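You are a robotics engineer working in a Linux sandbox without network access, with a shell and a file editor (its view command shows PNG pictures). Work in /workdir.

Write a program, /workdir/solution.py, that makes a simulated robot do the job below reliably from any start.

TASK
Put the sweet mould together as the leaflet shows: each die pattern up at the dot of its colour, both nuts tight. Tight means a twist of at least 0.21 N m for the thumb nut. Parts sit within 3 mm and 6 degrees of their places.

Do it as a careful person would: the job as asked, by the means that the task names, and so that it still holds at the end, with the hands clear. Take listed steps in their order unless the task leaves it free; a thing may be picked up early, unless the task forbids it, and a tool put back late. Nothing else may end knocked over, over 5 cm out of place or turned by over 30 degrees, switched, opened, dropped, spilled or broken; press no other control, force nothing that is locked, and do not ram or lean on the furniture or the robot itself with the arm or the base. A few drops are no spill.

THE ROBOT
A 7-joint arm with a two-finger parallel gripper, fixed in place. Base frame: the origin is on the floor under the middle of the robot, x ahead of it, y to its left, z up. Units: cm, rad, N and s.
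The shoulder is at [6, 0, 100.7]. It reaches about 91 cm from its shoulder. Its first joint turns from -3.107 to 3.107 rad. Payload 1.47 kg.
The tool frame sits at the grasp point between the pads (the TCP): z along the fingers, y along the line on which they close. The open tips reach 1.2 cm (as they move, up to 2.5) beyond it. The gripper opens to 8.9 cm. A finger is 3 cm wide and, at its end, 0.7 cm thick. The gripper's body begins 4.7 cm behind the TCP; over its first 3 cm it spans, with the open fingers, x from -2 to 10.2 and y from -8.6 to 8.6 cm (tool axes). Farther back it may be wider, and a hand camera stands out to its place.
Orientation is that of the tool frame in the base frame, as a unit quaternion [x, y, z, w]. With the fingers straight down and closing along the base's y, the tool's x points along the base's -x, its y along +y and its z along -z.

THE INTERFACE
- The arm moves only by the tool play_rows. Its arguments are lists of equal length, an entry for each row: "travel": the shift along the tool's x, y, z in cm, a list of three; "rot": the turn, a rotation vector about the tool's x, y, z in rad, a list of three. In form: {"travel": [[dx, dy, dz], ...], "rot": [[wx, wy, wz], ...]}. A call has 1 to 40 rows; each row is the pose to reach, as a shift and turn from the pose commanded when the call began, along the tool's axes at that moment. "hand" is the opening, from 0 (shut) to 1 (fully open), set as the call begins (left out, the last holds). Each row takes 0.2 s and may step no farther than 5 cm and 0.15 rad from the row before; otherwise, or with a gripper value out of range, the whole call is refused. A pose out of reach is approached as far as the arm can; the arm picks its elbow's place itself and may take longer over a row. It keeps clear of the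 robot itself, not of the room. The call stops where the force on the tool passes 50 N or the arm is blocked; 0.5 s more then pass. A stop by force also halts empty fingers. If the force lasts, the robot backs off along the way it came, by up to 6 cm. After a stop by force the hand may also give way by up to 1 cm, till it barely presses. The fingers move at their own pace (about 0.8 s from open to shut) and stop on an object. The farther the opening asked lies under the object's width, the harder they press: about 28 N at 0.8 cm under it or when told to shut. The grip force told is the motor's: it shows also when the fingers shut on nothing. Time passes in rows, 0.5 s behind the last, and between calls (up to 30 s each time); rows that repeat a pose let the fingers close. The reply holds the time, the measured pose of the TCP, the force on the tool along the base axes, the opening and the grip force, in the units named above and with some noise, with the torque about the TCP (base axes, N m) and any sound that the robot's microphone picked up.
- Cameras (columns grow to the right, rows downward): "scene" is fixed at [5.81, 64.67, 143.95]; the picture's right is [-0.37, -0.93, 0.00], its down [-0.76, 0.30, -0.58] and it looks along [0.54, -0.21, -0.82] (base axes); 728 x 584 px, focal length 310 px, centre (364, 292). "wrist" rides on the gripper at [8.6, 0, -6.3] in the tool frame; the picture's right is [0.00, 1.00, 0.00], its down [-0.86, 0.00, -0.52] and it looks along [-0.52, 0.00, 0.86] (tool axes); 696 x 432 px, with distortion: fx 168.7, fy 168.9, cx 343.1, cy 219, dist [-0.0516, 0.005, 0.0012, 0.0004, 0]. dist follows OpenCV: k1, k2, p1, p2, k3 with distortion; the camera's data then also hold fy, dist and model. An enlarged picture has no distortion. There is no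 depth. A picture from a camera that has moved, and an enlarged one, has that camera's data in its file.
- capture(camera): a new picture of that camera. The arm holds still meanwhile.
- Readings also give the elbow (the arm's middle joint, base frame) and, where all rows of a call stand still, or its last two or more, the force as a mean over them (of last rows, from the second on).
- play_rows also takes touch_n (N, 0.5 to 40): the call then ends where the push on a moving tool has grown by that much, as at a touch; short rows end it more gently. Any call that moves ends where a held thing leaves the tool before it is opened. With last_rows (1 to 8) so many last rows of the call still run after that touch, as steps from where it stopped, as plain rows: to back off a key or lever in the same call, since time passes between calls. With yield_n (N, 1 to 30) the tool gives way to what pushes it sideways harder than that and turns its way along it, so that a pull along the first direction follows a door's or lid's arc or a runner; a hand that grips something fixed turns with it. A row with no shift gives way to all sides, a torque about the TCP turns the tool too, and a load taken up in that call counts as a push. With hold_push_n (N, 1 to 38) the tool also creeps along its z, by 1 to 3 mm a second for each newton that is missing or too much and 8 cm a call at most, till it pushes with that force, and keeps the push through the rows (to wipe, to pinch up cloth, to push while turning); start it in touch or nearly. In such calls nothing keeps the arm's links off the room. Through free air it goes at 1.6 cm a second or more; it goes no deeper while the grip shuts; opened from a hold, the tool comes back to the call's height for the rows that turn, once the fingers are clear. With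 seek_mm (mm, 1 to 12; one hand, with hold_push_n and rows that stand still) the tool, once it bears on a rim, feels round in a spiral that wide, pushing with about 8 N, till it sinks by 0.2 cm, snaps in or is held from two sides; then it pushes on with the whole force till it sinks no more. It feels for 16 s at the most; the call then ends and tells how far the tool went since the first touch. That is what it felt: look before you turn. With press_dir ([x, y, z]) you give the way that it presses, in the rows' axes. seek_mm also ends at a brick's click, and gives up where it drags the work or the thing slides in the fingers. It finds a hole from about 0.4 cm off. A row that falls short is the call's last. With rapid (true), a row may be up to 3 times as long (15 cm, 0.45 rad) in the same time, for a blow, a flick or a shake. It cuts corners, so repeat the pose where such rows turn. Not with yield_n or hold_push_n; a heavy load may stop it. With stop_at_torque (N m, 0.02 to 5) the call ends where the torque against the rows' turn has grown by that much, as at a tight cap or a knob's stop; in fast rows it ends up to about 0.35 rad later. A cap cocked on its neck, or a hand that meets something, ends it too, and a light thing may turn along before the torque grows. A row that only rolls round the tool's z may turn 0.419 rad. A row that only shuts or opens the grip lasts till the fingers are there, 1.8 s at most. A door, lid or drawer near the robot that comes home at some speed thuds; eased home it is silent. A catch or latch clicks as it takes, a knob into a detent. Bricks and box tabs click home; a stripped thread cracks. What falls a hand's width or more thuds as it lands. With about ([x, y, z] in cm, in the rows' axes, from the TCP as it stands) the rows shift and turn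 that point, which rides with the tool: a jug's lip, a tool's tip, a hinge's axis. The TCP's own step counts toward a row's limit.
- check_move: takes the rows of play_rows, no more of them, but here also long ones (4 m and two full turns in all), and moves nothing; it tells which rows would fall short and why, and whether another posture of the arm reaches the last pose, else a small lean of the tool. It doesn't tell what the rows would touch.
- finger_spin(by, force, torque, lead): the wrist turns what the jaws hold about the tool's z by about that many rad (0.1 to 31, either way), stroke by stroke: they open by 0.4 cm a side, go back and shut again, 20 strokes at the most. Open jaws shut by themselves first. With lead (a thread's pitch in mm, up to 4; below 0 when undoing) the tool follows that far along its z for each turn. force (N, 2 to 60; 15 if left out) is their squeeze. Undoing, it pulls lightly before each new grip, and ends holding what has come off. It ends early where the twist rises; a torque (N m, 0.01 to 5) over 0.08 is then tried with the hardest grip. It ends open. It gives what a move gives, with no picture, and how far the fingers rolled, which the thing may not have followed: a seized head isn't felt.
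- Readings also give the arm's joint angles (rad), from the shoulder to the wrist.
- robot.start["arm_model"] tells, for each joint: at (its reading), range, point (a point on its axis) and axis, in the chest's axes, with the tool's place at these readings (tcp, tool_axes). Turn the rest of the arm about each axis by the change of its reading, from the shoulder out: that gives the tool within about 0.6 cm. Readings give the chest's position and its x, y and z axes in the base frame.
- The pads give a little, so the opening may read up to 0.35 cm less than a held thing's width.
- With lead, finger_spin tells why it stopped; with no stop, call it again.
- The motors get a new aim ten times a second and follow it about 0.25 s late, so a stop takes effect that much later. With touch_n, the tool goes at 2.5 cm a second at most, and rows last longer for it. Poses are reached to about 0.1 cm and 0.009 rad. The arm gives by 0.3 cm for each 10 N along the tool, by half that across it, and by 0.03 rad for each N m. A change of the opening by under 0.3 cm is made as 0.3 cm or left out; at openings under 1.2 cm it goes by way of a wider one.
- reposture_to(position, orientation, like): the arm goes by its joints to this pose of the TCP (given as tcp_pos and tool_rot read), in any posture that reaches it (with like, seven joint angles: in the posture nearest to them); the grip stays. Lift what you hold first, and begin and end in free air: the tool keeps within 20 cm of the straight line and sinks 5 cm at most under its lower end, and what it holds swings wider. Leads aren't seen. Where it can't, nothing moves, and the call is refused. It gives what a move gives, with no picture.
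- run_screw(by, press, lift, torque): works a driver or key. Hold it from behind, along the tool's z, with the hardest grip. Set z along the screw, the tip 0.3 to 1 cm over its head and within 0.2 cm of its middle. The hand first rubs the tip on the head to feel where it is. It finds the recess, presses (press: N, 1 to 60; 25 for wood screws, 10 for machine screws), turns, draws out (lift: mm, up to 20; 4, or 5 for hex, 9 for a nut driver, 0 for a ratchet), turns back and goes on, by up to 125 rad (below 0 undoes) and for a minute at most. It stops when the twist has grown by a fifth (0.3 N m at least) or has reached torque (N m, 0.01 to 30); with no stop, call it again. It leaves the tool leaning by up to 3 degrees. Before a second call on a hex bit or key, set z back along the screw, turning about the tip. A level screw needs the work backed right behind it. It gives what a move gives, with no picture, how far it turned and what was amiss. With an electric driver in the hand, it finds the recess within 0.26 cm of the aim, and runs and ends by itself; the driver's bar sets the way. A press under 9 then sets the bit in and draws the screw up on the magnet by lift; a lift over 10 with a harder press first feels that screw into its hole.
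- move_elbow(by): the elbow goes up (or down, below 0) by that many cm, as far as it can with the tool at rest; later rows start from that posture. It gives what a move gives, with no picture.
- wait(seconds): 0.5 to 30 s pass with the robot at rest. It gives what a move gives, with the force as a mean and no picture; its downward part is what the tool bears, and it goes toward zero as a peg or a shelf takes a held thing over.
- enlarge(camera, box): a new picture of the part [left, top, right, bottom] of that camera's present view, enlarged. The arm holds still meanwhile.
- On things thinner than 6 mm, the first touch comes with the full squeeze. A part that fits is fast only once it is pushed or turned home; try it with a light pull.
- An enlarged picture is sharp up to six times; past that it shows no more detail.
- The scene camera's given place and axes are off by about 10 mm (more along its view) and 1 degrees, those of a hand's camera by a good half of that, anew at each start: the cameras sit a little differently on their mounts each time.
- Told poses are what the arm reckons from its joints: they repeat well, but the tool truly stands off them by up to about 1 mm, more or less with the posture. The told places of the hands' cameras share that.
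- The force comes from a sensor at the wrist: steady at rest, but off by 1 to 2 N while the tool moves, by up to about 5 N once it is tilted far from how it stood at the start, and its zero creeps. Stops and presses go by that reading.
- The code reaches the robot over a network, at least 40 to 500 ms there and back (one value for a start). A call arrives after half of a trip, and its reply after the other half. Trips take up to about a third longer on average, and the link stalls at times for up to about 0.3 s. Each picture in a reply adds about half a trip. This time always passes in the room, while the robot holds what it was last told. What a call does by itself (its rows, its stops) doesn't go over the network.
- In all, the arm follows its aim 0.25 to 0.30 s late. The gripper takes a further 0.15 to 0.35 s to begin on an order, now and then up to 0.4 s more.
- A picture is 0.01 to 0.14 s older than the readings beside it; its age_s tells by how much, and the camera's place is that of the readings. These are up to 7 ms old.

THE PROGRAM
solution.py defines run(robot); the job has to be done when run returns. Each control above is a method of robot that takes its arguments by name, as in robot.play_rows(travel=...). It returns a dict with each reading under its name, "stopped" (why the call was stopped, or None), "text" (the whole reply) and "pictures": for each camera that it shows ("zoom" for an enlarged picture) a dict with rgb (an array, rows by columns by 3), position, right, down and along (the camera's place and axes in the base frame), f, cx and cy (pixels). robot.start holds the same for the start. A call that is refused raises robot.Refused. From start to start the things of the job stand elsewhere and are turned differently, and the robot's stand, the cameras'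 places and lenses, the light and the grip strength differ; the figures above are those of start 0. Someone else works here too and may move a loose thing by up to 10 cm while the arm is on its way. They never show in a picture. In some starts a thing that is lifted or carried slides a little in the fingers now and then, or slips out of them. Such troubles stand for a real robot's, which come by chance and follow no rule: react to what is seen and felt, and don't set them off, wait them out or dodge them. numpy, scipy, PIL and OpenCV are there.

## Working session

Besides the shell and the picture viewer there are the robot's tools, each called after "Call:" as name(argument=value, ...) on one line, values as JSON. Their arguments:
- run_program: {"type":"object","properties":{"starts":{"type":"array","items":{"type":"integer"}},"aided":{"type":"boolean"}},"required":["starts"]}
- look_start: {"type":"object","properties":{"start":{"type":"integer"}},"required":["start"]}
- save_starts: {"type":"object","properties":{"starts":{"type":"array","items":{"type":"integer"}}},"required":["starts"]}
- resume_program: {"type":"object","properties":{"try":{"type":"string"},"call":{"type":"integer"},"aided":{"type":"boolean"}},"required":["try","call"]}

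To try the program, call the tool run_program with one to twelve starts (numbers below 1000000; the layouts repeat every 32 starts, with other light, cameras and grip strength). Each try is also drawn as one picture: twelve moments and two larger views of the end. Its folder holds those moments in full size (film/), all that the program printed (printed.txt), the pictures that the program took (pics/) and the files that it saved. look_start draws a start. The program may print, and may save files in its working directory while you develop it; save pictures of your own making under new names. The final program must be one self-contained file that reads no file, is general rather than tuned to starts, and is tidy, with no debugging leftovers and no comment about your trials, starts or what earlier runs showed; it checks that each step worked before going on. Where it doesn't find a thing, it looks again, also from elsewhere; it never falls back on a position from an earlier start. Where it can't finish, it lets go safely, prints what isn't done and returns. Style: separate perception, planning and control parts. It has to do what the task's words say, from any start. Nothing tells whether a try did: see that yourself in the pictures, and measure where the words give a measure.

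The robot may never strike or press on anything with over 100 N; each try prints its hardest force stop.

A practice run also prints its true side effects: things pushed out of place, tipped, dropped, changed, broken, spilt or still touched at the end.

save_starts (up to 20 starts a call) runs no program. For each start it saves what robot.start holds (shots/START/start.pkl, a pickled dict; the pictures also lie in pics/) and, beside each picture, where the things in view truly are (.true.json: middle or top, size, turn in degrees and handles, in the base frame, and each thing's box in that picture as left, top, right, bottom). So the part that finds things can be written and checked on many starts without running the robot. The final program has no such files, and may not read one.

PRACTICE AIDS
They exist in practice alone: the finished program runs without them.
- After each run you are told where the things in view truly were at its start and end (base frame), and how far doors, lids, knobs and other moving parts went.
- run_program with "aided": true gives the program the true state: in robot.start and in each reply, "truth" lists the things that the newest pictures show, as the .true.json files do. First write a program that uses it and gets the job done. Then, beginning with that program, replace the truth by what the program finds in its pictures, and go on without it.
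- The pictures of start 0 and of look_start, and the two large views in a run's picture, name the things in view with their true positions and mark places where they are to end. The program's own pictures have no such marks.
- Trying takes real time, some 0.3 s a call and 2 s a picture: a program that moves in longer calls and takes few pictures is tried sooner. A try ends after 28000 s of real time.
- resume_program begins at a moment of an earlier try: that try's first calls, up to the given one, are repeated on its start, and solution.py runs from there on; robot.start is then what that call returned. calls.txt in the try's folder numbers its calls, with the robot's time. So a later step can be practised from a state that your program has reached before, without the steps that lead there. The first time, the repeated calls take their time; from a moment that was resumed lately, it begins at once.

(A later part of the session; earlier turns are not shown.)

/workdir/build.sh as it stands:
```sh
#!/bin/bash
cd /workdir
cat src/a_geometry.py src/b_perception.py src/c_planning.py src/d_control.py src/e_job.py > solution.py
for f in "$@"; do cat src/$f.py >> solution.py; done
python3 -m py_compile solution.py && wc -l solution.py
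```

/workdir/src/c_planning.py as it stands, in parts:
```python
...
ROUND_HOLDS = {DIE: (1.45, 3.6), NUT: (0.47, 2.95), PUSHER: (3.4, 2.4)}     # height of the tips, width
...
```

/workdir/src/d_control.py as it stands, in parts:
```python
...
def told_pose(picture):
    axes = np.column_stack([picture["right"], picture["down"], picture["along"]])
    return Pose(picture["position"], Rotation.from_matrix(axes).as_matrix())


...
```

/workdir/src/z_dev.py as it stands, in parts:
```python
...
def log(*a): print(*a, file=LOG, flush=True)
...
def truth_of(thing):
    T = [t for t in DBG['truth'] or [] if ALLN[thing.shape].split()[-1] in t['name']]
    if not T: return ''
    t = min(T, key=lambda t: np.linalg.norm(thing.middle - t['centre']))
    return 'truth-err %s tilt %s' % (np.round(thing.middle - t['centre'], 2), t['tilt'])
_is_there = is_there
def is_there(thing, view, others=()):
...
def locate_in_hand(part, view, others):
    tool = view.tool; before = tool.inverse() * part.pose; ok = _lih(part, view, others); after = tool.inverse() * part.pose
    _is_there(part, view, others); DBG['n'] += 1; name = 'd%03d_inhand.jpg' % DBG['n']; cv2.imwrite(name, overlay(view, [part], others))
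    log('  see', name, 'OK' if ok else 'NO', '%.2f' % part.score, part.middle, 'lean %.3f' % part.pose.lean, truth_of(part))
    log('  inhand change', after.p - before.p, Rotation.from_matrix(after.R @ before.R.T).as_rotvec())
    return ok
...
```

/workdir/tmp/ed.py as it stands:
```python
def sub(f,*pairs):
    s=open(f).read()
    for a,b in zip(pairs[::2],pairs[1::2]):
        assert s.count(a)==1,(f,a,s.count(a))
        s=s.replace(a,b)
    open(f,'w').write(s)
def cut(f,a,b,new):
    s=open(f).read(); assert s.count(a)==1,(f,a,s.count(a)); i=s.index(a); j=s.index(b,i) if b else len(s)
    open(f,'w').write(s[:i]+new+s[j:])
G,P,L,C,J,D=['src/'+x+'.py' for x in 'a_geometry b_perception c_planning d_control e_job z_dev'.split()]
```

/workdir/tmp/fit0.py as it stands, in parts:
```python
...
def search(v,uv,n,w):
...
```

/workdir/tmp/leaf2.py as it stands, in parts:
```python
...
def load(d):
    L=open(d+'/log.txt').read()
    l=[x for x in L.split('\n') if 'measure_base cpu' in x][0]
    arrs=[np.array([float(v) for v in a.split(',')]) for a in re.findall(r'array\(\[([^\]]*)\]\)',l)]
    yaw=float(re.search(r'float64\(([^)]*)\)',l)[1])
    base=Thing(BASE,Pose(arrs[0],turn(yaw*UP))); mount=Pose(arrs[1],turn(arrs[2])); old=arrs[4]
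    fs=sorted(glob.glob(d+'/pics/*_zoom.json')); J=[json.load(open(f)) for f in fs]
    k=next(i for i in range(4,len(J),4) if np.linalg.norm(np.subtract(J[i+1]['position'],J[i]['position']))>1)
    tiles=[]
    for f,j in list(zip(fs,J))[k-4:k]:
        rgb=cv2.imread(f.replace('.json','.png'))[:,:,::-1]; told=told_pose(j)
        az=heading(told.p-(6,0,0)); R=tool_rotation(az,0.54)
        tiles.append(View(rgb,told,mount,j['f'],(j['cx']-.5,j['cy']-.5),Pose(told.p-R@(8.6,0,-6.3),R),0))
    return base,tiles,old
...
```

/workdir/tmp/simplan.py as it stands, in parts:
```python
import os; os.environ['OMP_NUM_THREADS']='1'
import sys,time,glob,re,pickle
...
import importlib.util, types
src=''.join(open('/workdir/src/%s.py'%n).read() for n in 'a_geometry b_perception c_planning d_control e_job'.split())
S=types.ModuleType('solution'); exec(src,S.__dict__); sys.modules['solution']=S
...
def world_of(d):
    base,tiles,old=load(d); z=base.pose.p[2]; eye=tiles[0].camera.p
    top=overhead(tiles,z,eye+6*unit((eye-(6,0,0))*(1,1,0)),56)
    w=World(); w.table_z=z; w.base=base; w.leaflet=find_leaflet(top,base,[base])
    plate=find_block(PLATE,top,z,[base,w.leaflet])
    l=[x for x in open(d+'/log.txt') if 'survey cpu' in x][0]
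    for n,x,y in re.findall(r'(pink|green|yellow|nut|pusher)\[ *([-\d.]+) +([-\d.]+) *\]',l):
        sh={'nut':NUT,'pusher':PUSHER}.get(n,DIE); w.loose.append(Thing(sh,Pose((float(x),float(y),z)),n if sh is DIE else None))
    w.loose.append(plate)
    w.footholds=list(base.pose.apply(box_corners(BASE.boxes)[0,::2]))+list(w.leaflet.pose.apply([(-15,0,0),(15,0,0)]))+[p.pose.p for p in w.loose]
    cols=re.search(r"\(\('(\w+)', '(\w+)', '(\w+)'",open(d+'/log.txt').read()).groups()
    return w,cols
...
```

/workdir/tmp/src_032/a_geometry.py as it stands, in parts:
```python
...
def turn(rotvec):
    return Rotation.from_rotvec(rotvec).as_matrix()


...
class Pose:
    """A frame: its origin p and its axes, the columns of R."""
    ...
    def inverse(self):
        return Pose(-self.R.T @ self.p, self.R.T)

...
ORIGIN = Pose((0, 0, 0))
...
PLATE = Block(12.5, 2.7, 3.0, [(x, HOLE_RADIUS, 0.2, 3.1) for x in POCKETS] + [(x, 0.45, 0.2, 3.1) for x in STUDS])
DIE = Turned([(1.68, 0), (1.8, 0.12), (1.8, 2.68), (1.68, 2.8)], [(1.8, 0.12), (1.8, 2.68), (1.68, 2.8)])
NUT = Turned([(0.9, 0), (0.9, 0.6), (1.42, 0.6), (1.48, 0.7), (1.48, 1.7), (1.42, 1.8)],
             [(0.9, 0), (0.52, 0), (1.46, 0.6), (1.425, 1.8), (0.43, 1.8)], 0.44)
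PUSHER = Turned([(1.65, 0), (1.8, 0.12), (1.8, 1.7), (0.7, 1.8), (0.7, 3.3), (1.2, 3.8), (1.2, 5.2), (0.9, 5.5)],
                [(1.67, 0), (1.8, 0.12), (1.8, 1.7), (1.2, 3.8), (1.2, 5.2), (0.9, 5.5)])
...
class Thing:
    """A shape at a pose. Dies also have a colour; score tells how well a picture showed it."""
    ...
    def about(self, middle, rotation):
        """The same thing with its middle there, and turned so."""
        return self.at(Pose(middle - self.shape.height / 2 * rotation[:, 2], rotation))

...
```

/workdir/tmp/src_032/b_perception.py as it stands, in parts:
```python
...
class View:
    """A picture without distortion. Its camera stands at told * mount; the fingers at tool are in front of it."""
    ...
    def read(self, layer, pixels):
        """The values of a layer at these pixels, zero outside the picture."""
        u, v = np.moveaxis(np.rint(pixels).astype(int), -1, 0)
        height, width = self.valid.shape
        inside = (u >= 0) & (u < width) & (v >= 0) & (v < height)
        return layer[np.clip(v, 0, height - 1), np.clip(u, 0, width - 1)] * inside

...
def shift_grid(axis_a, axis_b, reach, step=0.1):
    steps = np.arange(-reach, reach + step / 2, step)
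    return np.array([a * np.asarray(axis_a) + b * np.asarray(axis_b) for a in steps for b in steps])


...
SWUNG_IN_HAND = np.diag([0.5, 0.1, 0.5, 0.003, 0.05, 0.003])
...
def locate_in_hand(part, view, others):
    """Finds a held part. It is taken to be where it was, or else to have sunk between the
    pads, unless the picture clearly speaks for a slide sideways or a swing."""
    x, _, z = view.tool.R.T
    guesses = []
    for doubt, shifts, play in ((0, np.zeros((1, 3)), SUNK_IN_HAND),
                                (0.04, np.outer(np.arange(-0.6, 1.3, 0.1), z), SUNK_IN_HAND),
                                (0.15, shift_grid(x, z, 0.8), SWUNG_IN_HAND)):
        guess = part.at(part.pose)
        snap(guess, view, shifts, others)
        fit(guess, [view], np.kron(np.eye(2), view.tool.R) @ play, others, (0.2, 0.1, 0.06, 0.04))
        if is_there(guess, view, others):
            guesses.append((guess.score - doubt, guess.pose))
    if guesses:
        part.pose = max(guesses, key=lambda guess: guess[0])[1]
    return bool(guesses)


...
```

View /workdir/tmp/m.jpg

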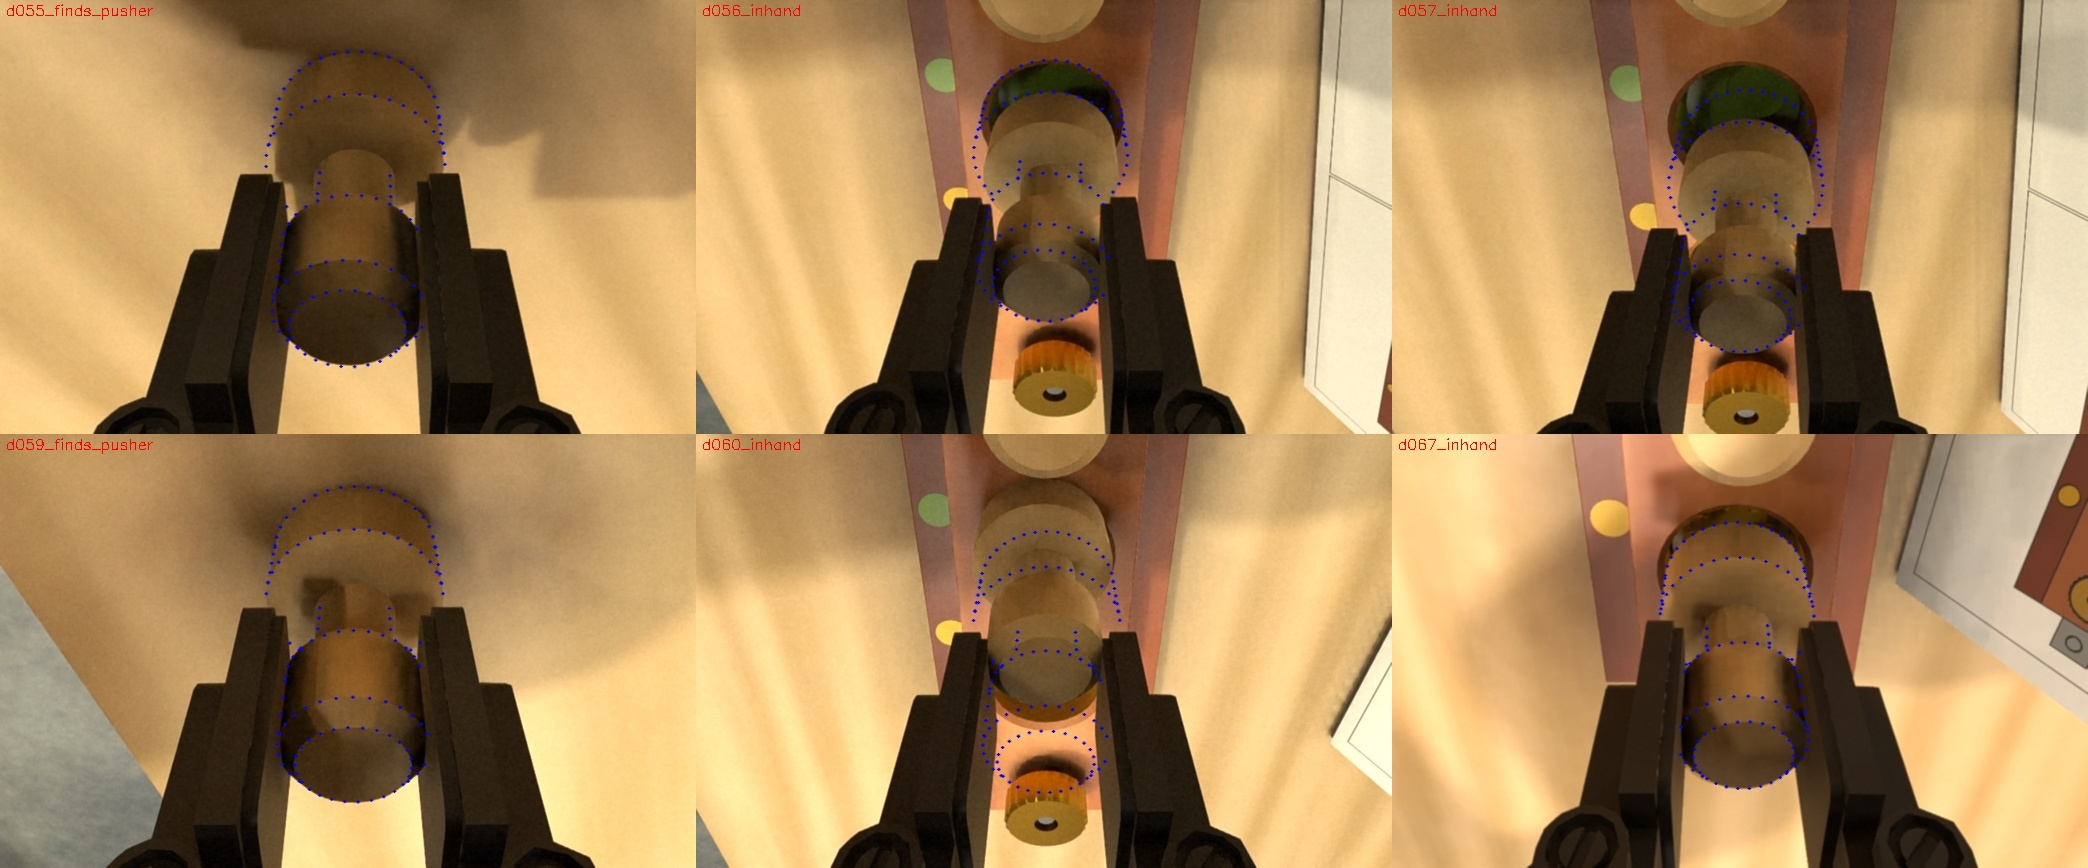

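```bash
cd /workdir && cat > tmp/inh.py <<'E'
import os; os.environ['OMP_NUM_THREADS']='1'
import sys,glob,re,json,types
src=''.join(open('/workdir/src/%s.py'%n).read() for n in 'a_geometry b_perception c_planning d_control e_job'.split())
exec(src)
from multiprocessing import Pool
np.set_printoptions(precision=2,suppress=True)
def arr(s): return np.array(s.replace(',',' ').split(),float)
def cases(d):
    L=open(d+'/log.txt').read().split('\n'); l=[x for x in L if 'measure_base cpu' in x][0]
    A=[arr(a) for a in re.findall(r'array\(\[([^\]]*)\]\)',l)]; mount=Pose(A[1],turn(A[2]))
    j0=json.load(open(d+'/pics/000_wrist.json')); R0=np.array([[0,-.86,-.52],[1,0,0],[0,-.52,.86]]); R0=Rotation.from_matrix(R0).as_matrix()
    on=Pose(A[3],R0); calls=[c.split() for c in open(d+'/calls.txt')]
    out=[]; shape=None
    for k,x in enumerate(L):
        if x.startswith('pick t'): shape={'die':DIE,'nut':NUT,'pusher':PUSHER,'plate':PLATE}[re.search(r'(\w+)\[',x)[1]]
        if x.startswith('line_up t') and 'inhand.jpg' in L[k+1] and 'truth-err' in L[k+1] and shape is not PLATE:
            t=float(x.split()[2]); c=next(c for c in calls if c[-1]=='enlarge' and float(c[1])>=t-0.05)
            m=re.search(r'(OK|NO) ([-\d.]+) \[([^]]*)\].*truth-err \[([^]]*)\]',L[k+1]); mid=arr(m[3]); truth=mid-arr(m[4])
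            ch=arr(re.search(r'\[([^]]*)\]',L[k+2])[1])
            out.append((d,int(c[0].split(':')[-1]),shape is DIE and 'd' or shape is NUT and 'n' or 'p',mid,truth,ch,mount,on,m[1],float(m[2])))
    return out
def one(c):
    d,n,sh,mid,truth,ch,mount,on,ok,sc=c; shape={'d':DIE,'n':NUT,'p':PUSHER}[sh]
    f=d+'/pics/%03d_zoom'%(n+1)
    if not os.path.exists(f+'.json'): return None
    j=json.load(open(f+'.json')); told=told_pose(j); tool=told*on.inverse()
    v=View(cv2.imread(f+'.png')[:,:,::-1],told,mount,j['f'],(j['cx']-.5,j['cy']-.5),tool,ROUND_HOLDS[shape][1])
    part=Thing(shape,ORIGIN).about(mid-tool.R@ch,np.eye(3)); prior=part.middle
    r=locate_in_hand(part,v,[]); is_there(part,v)
    return d[5:],sh,ok,sc,r,part.score,tool.R.T@(truth-prior),tool.R.T@(mid-truth),tool.R.T@(part.middle-truth)
C=sum([cases(d) for r in sys.argv[1:] for d in sorted(glob.glob('runs/%s_start*'%r))],[])
with Pool(2) as P:
    R=[r for r in P.map(one,C) if r]
print(len(C),len(R))
for r in R:
    if not r[4] or np.linalg.norm(r[6])>.45 or np.linalg.norm(r[8]-r[7])>.15: print(*r[:5],'%.2f'%r[5],'slide',r[6],'old err',r[7],'new err',r[8])
E
python3 - <<'E'
exec(open('/workdir/tmp/ed.py').read())
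sub(P,"(0.15, shift_grid(x, z, 0.8), SWUNG_IN_HAND)):","(0.15, shift_grid(x, z, 1.4) + 0.5 * z, SWUNG_IN_HAND)):")
E
time python3 tmp/inh.py 027 028 032 033
```

```text
324 83
027_start33 d OK 0.81 False 0.00 slide [ 0.03  0.09 -0.08] old err [-0.03 -0.08  0.04] new err [-0.03 -0.09  0.08]
027_start35 d OK 0.77 False -0.05 slide [-0.02 -0.22  0.  ] old err [-0.    0.19  0.03] new err [ 0.02  0.22 -0.  ]
027_start39 n OK 0.87 False 0.17 slide [-0.   -0.01 -0.13] old err [0.1  0.01 0.  ] new err [0.   0.01 0.13]
027_start42 d OK 0.82 False 0.00 slide [ 0.04  0.14 -0.03] old err [ 0.   -0.15 -0.02] new err [-0.04 -0.14  0.03]
027_start42 p OK 0.63 False 0.00 slide [-0.1  -0.09 -0.01] old err [ 0.12  0.1  -0.01] new err [0.1  0.09 0.01]
027_start46 n OK 0.8 False 0.06 slide [-0.1   0.18 -0.15] old err [ 0.13 -0.18  0.1 ] new err [ 0.1  -0.18  0.15]
027_start46 p OK 0.6 False -0.07 slide [ 0.16  0.11 -0.08] old err [-0.13 -0.16  0.05] new err [-0.16 -0.11  0.08]
027_start46 p OK 0.78 False 0.09 slide [ 0.09  0.1  -0.04] old err [-0.09 -0.11  0.01] new err [-0.09 -0.1   0.04]
027_start46 p OK 0.61 False 0.00 slide [ 0.13  0.01 -0.07] old err [-0.12 -0.03  0.06] new err [-0.13 -0.01  0.07]
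027_start47 p OK 0.65 True 0.61 slide [ 0.04 -0.07 -0.03] old err [-0.    0.07 -0.04] new err [-1.38  0.13  1.73]
027_start47 p OK 0.62 False -0.23 slide [-0.03 -0.11 -0.11] old err [0.08 0.1  0.05] new err [0.03 0.11 0.11]
027_start67 d OK 0.83 False 0.02 slide [-0.06 -0.01  0.  ] old err [0.04 0.01 0.  ] new err [ 0.06  0.01 -0.  ]
027_start67 d OK 0.75 False 0.00 slide [-0.06  0.02 -0.05] old err [ 0.08 -0.04  0.02] new err [ 0.06 -0.02  0.05]
027_start78 p OK 0.81 False -0.04 slide [-0.08  0.14 -0.07] old err [ 0.06 -0.2   0.1 ] new err [ 0.08 -0.14  0.07]
028_start34 d OK 0.76 False 0.00 slide [ 0.14  0.08 -0.02] old err [-0.11 -0.08  0.02] new err [-0.14 -0.08  0.02]
028_start36 d OK 0.77 False 0.00 slide [ 0.11 -0.05  0.08] old err [-0.08  0.06 -0.08] new err [-0.11  0.05 -0.08]
028_start36 d OK 0.85 False 0.00 slide [-0.02 -0.02 -0.02] old err [0.04 0.02 0.  ] new err [0.02 0.02 0.02]
028_start36 d OK 0.78 False 0.00 slide [ 0.   -0.11  0.07] old err [-0.02  0.11 -0.09] new err [-0.    0.11 -0.07]
028_start38 d OK 0.79 False 0.03 slide [-0.13  0.17 -0.01] old err [ 0.15 -0.18  0.03] new err [ 0.13 -0.17  0.01]
028_start38 n OK 0.78 False -0.08 slide [-0.09 -0.18 -0.07] old err [0.09 0.15 0.1 ] new err [0.09 0.18 0.07]
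028_start38 p OK 0.69 False 0.00 slide [-0.16 -0.18 -0.04] old err [0.12 0.19 0.06] new err [0.16 0.18 0.04]
028_start38 p OK 0.67 False 0.00 slide [-0.16  0.22  0.02] old err [ 0.16 -0.22 -0.01] new err [ 0.16 -0.22 -0.02]
028_start39 d OK 0.72 False 0.00 slide [ 0.04  0.1  -0.02] old err [-0.01 -0.11 -0.02] new err [-0.04 -0.1   0.02]
028_start39 d OK 0.77 False -0.00 slide [-0.05  0.02 -0.06] old err [ 0.07 -0.03  0.02] new err [ 0.05 -0.02  0.06]
028_start39 p OK 0.69 False 0.00 slide [ 0.01 -0.08  0.  ] old err [ 0.01  0.08 -0.01] new err [-0.01  0.08 -0.  ]
028_start40 d OK 0.79 False -0.08 slide [ 0.08 -0.12 -0.11] old err [-0.05  0.09  0.13] new err [-0.08  0.12  0.11]
028_start40 n OK 0.79 False 0.00 slide [ 0.06 -0.12 -0.07] old err [-0.05  0.12  0.09] new err [-0.06  0.12  0.07]
028_start40 p OK 0.67 False 0.00 slide [-0.12  0.02 -0.15] old err [ 0.13 -0.04  0.15] new err [ 0.12 -0.02  0.15]
028_start44 p OK 0.67 False -0.23 slide [-0.03 -0.08  0.02] old err [ 0.03  0.08 -0.03] new err [ 0.03  0.08 -0.02]
028_start45 d OK 0.78 False 0.00 slide [ 0.03  0.11 -0.06] old err [-0.01 -0.08  0.04] new err [-0.03 -0.11  0.06]
028_start64 n OK 0.87 False 0.00 slide [-0.01  0.06  0.  ] old err [ 0.03 -0.06  0.01] new err [ 0.01 -0.06 -0.  ]
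028_start64 p OK 0.66 False 0.00 slide [-0.02  0.04  0.01] old err [ 0.03 -0.03 -0.02] new err [ 0.02 -0.04 -0.01]
028_start64 p OK 0.6 False 0.00 slide [ 0.04 -0.06  0.01] old err [-0.04  0.07 -0.01] new err [-0.04  0.06 -0.01]
028_start69 d OK 0.75 False 0.00 slide [ 0.02 -0.07  0.01] old err [ 0.02  0.05 -0.05] new err [-0.02  0.07 -0.01]
028_start69 d OK 0.79 False 0.00 slide [ 0.01 -0.16  0.02] old err [-0.02  0.13 -0.06] new err [-0.01  0.16 -0.02]
028_start69 n OK 0.74 False 0.00 slide [ 0.02 -0.04  0.09] old err [-0.01  0.05 -0.1 ] new err [-0.02  0.04 -0.09]
028_start69 p OK 0.64 False 0.00 slide [ 0.07 -0.03  0.01] old err [-0.1   0.01 -0.05] new err [-0.07  0.03 -0.01]
028_start73 d OK 0.79 False -0.05 slide [ 0.27  0.1  -0.14] old err [-0.24 -0.11  0.16] new err [-0.27 -0.1   0.14]
028_start73 d OK 0.79 False 0.00 slide [-0.09 -0.26 -0.19] old err [0.01 0.25 0.3 ] new err [0.09 0.26 0.19]
028_start73 n OK 0.9 False 0.00 slide [ 0.21  0.22 -0.35] old err [-0.16 -0.23  0.28] new err [-0.21 -0.22  0.35]
032_start1 d OK 0.71 False 0.00 slide [ 0.06 -0.17 -0.  ] old err [-0.05  0.16 -0.03] new err [-0.06  0.17  0.  ]
032_start1 d OK 0.76 True 0.76 slide [ 0.09 -0.05  0.07] old err [-0.05  0.01 -0.05] new err [-1.4   0.02  0.51]
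032_start1 d OK 0.84 False 0.00 slide [-0.05 -0.07  1.07] old err [ 0.06  0.08 -0.05] new err [ 0.05  0.07 -1.07]
032_start1 p OK 0.63 False -0.16 slide [ 0.07 -0.07 -0.01] old err [-0.06  0.07  0.01] new err [-0.07  0.07  0.01]
032_start110 d OK 0.73 False -0.04 slide [-0.1   0.07 -0.06] old err [ 0.14 -0.1   0.03] new err [ 0.1  -0.07  0.06]
032_start110 n OK 0.8 False 0.00 slide [-0.1  -0.05 -0.03] old err [0.12 0.05 0.01] new err [0.1  0.05 0.03]
032_start130 d OK 0.66 False -0.08 slide [ 0.12  0.11 -0.07] old err [-0.09 -0.12  0.01] new err [-0.12 -0.11  0.07]
032_start132 d OK 0.79 False 0.00 slide [ 0.12 -0.   -0.02] old err [-0.1   0.01  0.04] new err [-0.12  0.    0.02]
032_start132 p OK 0.67 True 0.56 slide [-0.03  0.13 -0.04] old err [ 0.01 -0.15  0.02] new err [-1.28 -0.19 -0.87]
032_start134 n OK 0.83 False 0.12 slide [ 0.05 -0.01 -0.  ] old err [-0.07  0.03  0.04] new err [-0.05  0.01  0.  ]
032_start135 d OK 0.78 True 0.72 slide [ 0.04 -0.05 -0.07] old err [0.   0.06 0.06] new err [-1.93  0.03  0.8 ]
032_start135 d OK 0.77 False 0.08 slide [ 0.08 -0.13 -0.05] old err [-0.04  0.13  0.04] new err [-0.08  0.13  0.05]
032_start138 d OK 0.8 False 0.10 slide [-0.    0.02 -0.03] old err [-0.01 -0.02  0.01] new err [ 0.   -0.02  0.03]
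032_start138 n OK 0.86 False 0.00 slide [ 0.02 -0.1  -0.09] old err [-0.01  0.09  0.1 ] new err [-0.02  0.1   0.09]
032_start138 p OK 0.68 False 0.00 slide [-0.08 -0.   -0.04] old err [0.06 0.02 0.03] new err [0.08 0.   0.04]
032_start138 p OK 0.6 False 0.00 slide [-0.04 -0.03 -0.11] old err [0.04 0.03 0.12] new err [0.04 0.03 0.11]
032_start139 p OK 0.68 False 0.00 slide [ 0.16 -0.02  0.  ] old err [-0.19  0.01  0.01] new err [-0.16  0.02 -0.  ]
032_start139 p OK 0.65 False 0.00 slide [ 0.08  0.01 -0.01] old err [-0.11  0.04  0.03] new err [-0.08 -0.01  0.01]
032_start140 d OK 0.78 False 0.00 slide [ 0.08  0.04 -0.05] old err [-0.07 -0.04  0.05] new err [-0.08 -0.04  0.05]
032_start140 p OK 0.66 False 0.00 slide [-0.04 -0.02 -0.  ] old err [ 0.02  0.01 -0.02] new err [0.04 0.02 0.  ]
032_start142 d OK 0.71 False 0.00 slide [-0.05 -0.04 -0.02] old err [ 0.09  0.02 -0.01] new err [0.05 0.04 0.02]
032_start142 d OK 0.73 False 0.00 slide [-0.1  -0.15 -0.02] old err [ 0.09  0.13 -0.  ] new err [0.1  0.15 0.02]
032_start143 d OK 0.79 True 0.88 slide [-0.15 -0.08 -0.08] old err [0.16 0.07 0.1 ] new err [-1.01  0.06  1.43]
032_start143 p OK 0.63 False 0.15 slide [-0.1  -0.01 -0.06] old err [ 0.11 -0.01  0.05] new err [0.1  0.01 0.06]
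032_start143 p OK 0.61 False 0.00 slide [-0.08 -0.02 -0.  ] old err [0.07 0.04 0.  ] new err [0.08 0.02 0.  ]
033_start110 d OK 0.76 False 0.00 slide [-0.06  0.15 -0.09] old err [ 0.1  -0.15  0.06] new err [ 0.06 -0.15  0.09]
033_start110 p OK 0.7 False 0.00 slide [-0.11 -0.15 -0.05] old err [ 0.13  0.13 -0.08] new err [0.11 0.15 0.05]
033_start135 d OK 0.76 False 0.00 slide [ 0.08 -0.05 -0.1 ] old err [-0.03  0.06  0.08] new err [-0.08  0.05  0.1 ]
033_start135 p OK 0.65 False 0.00 slide [ 0.1  -0.1  -0.06] old err [-0.08  0.1   0.05] new err [-0.1   0.1   0.06]
033_start142 d OK 0.74 False 0.00 slide [-0.11  0.04 -0.13] old err [ 0.1  -0.06  0.13] new err [ 0.11 -0.04  0.13]
033_start142 p OK 0.56 False 0.00 slide [-0.12  0.01 -0.07] old err [ 0.11 -0.03  0.09] new err [ 0.12 -0.01  0.07]
033_start164 d OK 0.76 False 0.00 slide [ 0.07 -0.07 -0.02] old err [-0.08  0.05  0.02] new err [-0.07  0.07  0.02]
033_start164 d OK 0.79 False 0.00 slide [0.09 0.1  0.02] old err [-0.08 -0.1   0.02] new err [-0.09 -0.1  -0.02]
033_start164 n OK 0.84 False 0.00 slide [-0.02  0.07 -0.1 ] old err [ 0.02 -0.07  0.1 ] new err [ 0.02 -0.07  0.1 ]
033_start164 p OK 0.68 False 0.00 slide [-0.03  0.11 -0.1 ] old err [ 0.01 -0.12  0.1 ] new err [ 0.03 -0.11  0.1 ]
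033_start171 d OK 0.74 False -0.17 slide [ 0.03 -0.05 -0.1 ] old err [-0.05  0.05  0.11] new err [-0.03  0.05  0.1 ]
033_start171 n OK 0.84 False -0.03 slide [ 0.13 -0.08  0.02] old err [-0.11  0.08 -0.01] new err [-0.13  0.08 -0.02]
033_start171 p OK 0.66 False 0.01 slide [-0.04 -0.06 -0.05] old err [0.02 0.06 0.04] new err [0.04 0.06 0.05]
033_start174 d OK 0.81 False -0.02 slide [ 0.02 -0.13 -0.02] old err [0.03 0.15 0.01] new err [-0.02  0.13  0.02]
033_start174 d OK 0.73 False 0.00 slide [ 0.1  -0.12  0.  ] old err [-0.08  0.08 -0.01] new err [-0.1   0.12 -0.  ]
033_start175 d OK 0.77 False 0.00 slide [ 0.09 -0.    0.05] old err [-0.06 -0.   -0.03] new err [-0.09  0.   -0.05]
033_start175 p OK 0.66 False 0.00 slide [-0.01  0.01 -0.02] old err [-0.03 -0.02  0.05] new err [ 0.01 -0.01  0.02]
033_start206 d OK 0.79 False -0.14 slide [-0.02 -0.12  0.02] old err [ 0.    0.12 -0.01] new err [ 0.02  0.12 -0.02]
real	0m5.972s
user	0m10.048s
sys	0m0.746s
```

```bash
cd /workdir && python3 - <<'E'
s=open('tmp/inh.py').read()
s=s.replace("calls=[c.split() for c in open(d+'/calls.txt')]","calls=[c.split() for c in open(d+'/calls.txt') if 'enlarge' in c]; pics=sorted(glob.glob(d+'/pics/*_zoom.json'),key=lambda f:int(os.path.basename(f).split('_')[0]))\n    if len(pics)!=len(calls): print(d,len(pics),len(calls)); return []")
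s=s.replace("int(c[0].split(':')[-1])","pics[calls.index(c)][:-5]").replace("f=d+'/pics/%03d_zoom'%(n+1)","f=n")
s=s.replace("float(c[1])>=t-0.05","float(c[1])>t+0.05")
open('tmp/inh.py','w').write(s)
E
time python3 tmp/inh.py 027 028 032 033 | head -50
```

```text
324 324
027_start46 d OK 0.68 True 0.73 slide [-0.09  0.1  -0.16] old err [ 0.11 -0.08  0.11] new err [ 0.14 -0.06  0.95]
027_start46 d OK 0.78 True 0.76 slide [-0.08  0.06 -0.17] old err [ 0.11 -0.06  0.1 ] new err [-0.09 -0.11  0.88]
027_start46 p OK 0.78 True 0.37 slide [-0.1   0.05 -0.11] old err [ 0.1  -0.06  0.08] new err [0.21 0.02 2.2 ]
027_start47 d OK 0.8 True 0.80 slide [ 0.02  0.08 -0.05] old err [ 0.07 -0.07 -0.01] new err [-0.16 -0.11  0.98]
027_start47 d OK 0.8 False 0.26 slide [0.04 0.05 0.02] old err [ 0.04 -0.08 -0.07] new err [-0.04 -0.05 -0.02]
027_start47 p OK 0.71 False 0.03 slide [-0.32  0.05  1.19] old err [ 0.17 -0.1  -0.15] new err [ 0.32 -0.05 -1.19]
028_start38 p NO 0.05 False 0.05 slide [-1.39 -0.3   0.7 ] old err [ 1.39  0.3  -0.7 ] new err [ 1.39  0.3  -0.7 ]
028_start39 d OK 0.72 True 0.79 slide [ 0.1   0.08 -0.02] old err [-0.06 -0.09 -0.02] new err [0.01 0.02 0.82]
028_start39 n OK 0.87 True 0.88 slide [-0.03 -0.08  0.64] old err [ 0.05  0.09 -0.05] new err [0.22 0.01 0.39]
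028_start39 p OK 0.64 True 0.73 slide [-0.02 -0.06  0.02] old err [ 0.06  0.07 -0.04] new err [ 0.13 -0.01  1.01]
028_start39 p OK 0.69 True 0.37 slide [ 0.01 -0.08  0.  ] old err [ 0.01  0.08 -0.01] new err [0.11 0.05 0.92]
028_start69 d OK 0.79 False 0.43 slide [-0.1  -0.13  0.02] old err [ 0.09  0.1  -0.06] new err [ 0.1   0.13 -0.02]
028_start69 d OK 0.8 True 0.82 slide [-0.03 -0.08  0.04] old err [ 0.07  0.07 -0.07] new err [0.07 0.05 0.85]
028_start69 n OK 0.74 True 0.73 slide [-0.06 -0.03  0.07] old err [ 0.06  0.05 -0.08] new err [0.08 0.08 0.87]
028_start69 p OK 0.64 True 0.68 slide [0.03 0.07 0.01] old err [-0.06 -0.08 -0.05] new err [-0.05 -0.05  0.77]
028_start69 p OK 0.7 False 0.14 slide [0.04 0.01 0.02] old err [-0.05  0.01 -0.04] new err [-0.04 -0.01 -0.02]
028_start73 n OK 0.9 True 0.87 slide [ 0.21  0.22 -0.35] old err [-0.16 -0.23  0.28] new err [-0.19 -0.23  0.3 ]
032_start1 d OK 0.84 True 0.82 slide [-0.05 -0.07  1.07] old err [ 0.06  0.08 -0.05] new err [ 0.06  0.08 -0.05]
032_start143 d OK 0.76 True 0.81 slide [-0.02  0.18  0.04] old err [ 0.04 -0.19 -0.04] new err [-0.06 -0.27  1.05]
032_start143 p OK 0.73 False 0.06 slide [ 0.03  0.19 -0.02] old err [-0.03 -0.21 -0.01] new err [-0.03 -0.19  0.02]
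033_start171 d OK 0.69 True 0.78 slide [-0.07  0.01 -0.07] old err [ 0.08 -0.04  0.08] new err [ 0.06 -0.03  0.92]
033_start171 p NO 0.01 True 0.61 slide [-0.49 -1.12  1.06] old err [ 0.49  1.12 -1.06] new err [-0.85  1.12 -0.07]
033_start175 p OK 0.36 True 0.64 slide [-0.59 -0.03  1.1 ] old err [ 1.56  0.03 -1.08] new err [ 0.04 -0.01  0.06]
033_start206 d OK 0.7 True 0.76 slide [0.05 0.08 0.25] old err [-0.04 -0.08  0.  ] new err [-0.12 -0.03  0.6 ]
033_start206 d OK 0.79 False 0.45 slide [-0.12  0.04  0.02] old err [ 0.11 -0.05 -0.01] new err [ 0.12 -0.04 -0.02]
033_start206 n OK 0.82 True 0.80 slide [ 0.08  0.05 -0.08] old err [-0.08 -0.05  0.07] new err [-0.16  0.01  0.99]
033_start206 p OK 0.59 True 0.63 slide [ 0.09  0.08 -0.08] old err [-0.11 -0.08  0.07] new err [-0.1  -0.05  0.92]
033_start206 p OK 0.75 True 0.69 slide [-0.06 -0.01 -0.02] old err [ 0.07  0.   -0.  ] new err [0.63 0.02 0.78]
real	0m20.992s
user	0m38.918s
sys	0m1.718s
```

```bash
cd /workdir && python3 - <<'E'
s=open('tmp/inh.py').read()
s=s.replace("c=next(c for c in calls if c[-1]=='enlarge' and float(c[1])>t+0.05)","allc=[c.split() for c in open(d+'/calls.txt')]; i=min((i for i,c in enumerate(allc) if c[-1]=='play_rows'),key=lambda i:abs(float(allc[i][1])-t)); c=next(c for c in allc[i:] if c[-1]=='enlarge')")
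open('tmp/inh.py','w').write(s)
E
time python3 tmp/inh.py 025 026 027 028 031 032 033 | head -50
```

```text
435 435
027_start47 p OK 0.71 True 0.67 slide [-0.32  0.05  1.19] old err [ 0.17 -0.1  -0.15] new err [ 0.16 -0.09 -0.15]
028_start38 p NO 0.05 False 0.05 slide [-1.39 -0.3   0.7 ] old err [ 1.39  0.3  -0.7 ] new err [ 1.39  0.3  -0.7 ]
028_start39 n OK 0.87 True 0.86 slide [-0.03 -0.08  0.64] old err [ 0.05  0.09 -0.05] new err [ 0.07  0.09 -0.07]
028_start73 n OK 0.9 True 0.87 slide [ 0.21  0.22 -0.35] old err [-0.16 -0.23  0.28] new err [-0.19 -0.23  0.3 ]
031_start100 d OK 0.81 True 0.75 slide [-0.09 -0.06  0.51] old err [ 0.09  0.04 -0.02] new err [ 0.09  0.03 -0.02]
032_start1 d OK 0.84 True 0.82 slide [-0.05 -0.07  1.07] old err [ 0.06  0.08 -0.05] new err [ 0.06  0.08 -0.05]
033_start171 p NO 0.01 True 0.69 slide [ 1.12 -0.12  1.16] old err [-1.12  0.12 -1.16] new err [-0.11  0.06  0.03]
033_start175 p OK 0.36 True 0.64 slide [-0.59 -0.03  1.1 ] old err [ 1.56  0.03 -1.08] new err [ 0.04 -0.01  0.06]
real	0m26.122s
user	0m48.265s
sys	0m2.154s
```

```bash
cd /workdir && ./build.sh z_dev
```

```text
1861 solution.py
```

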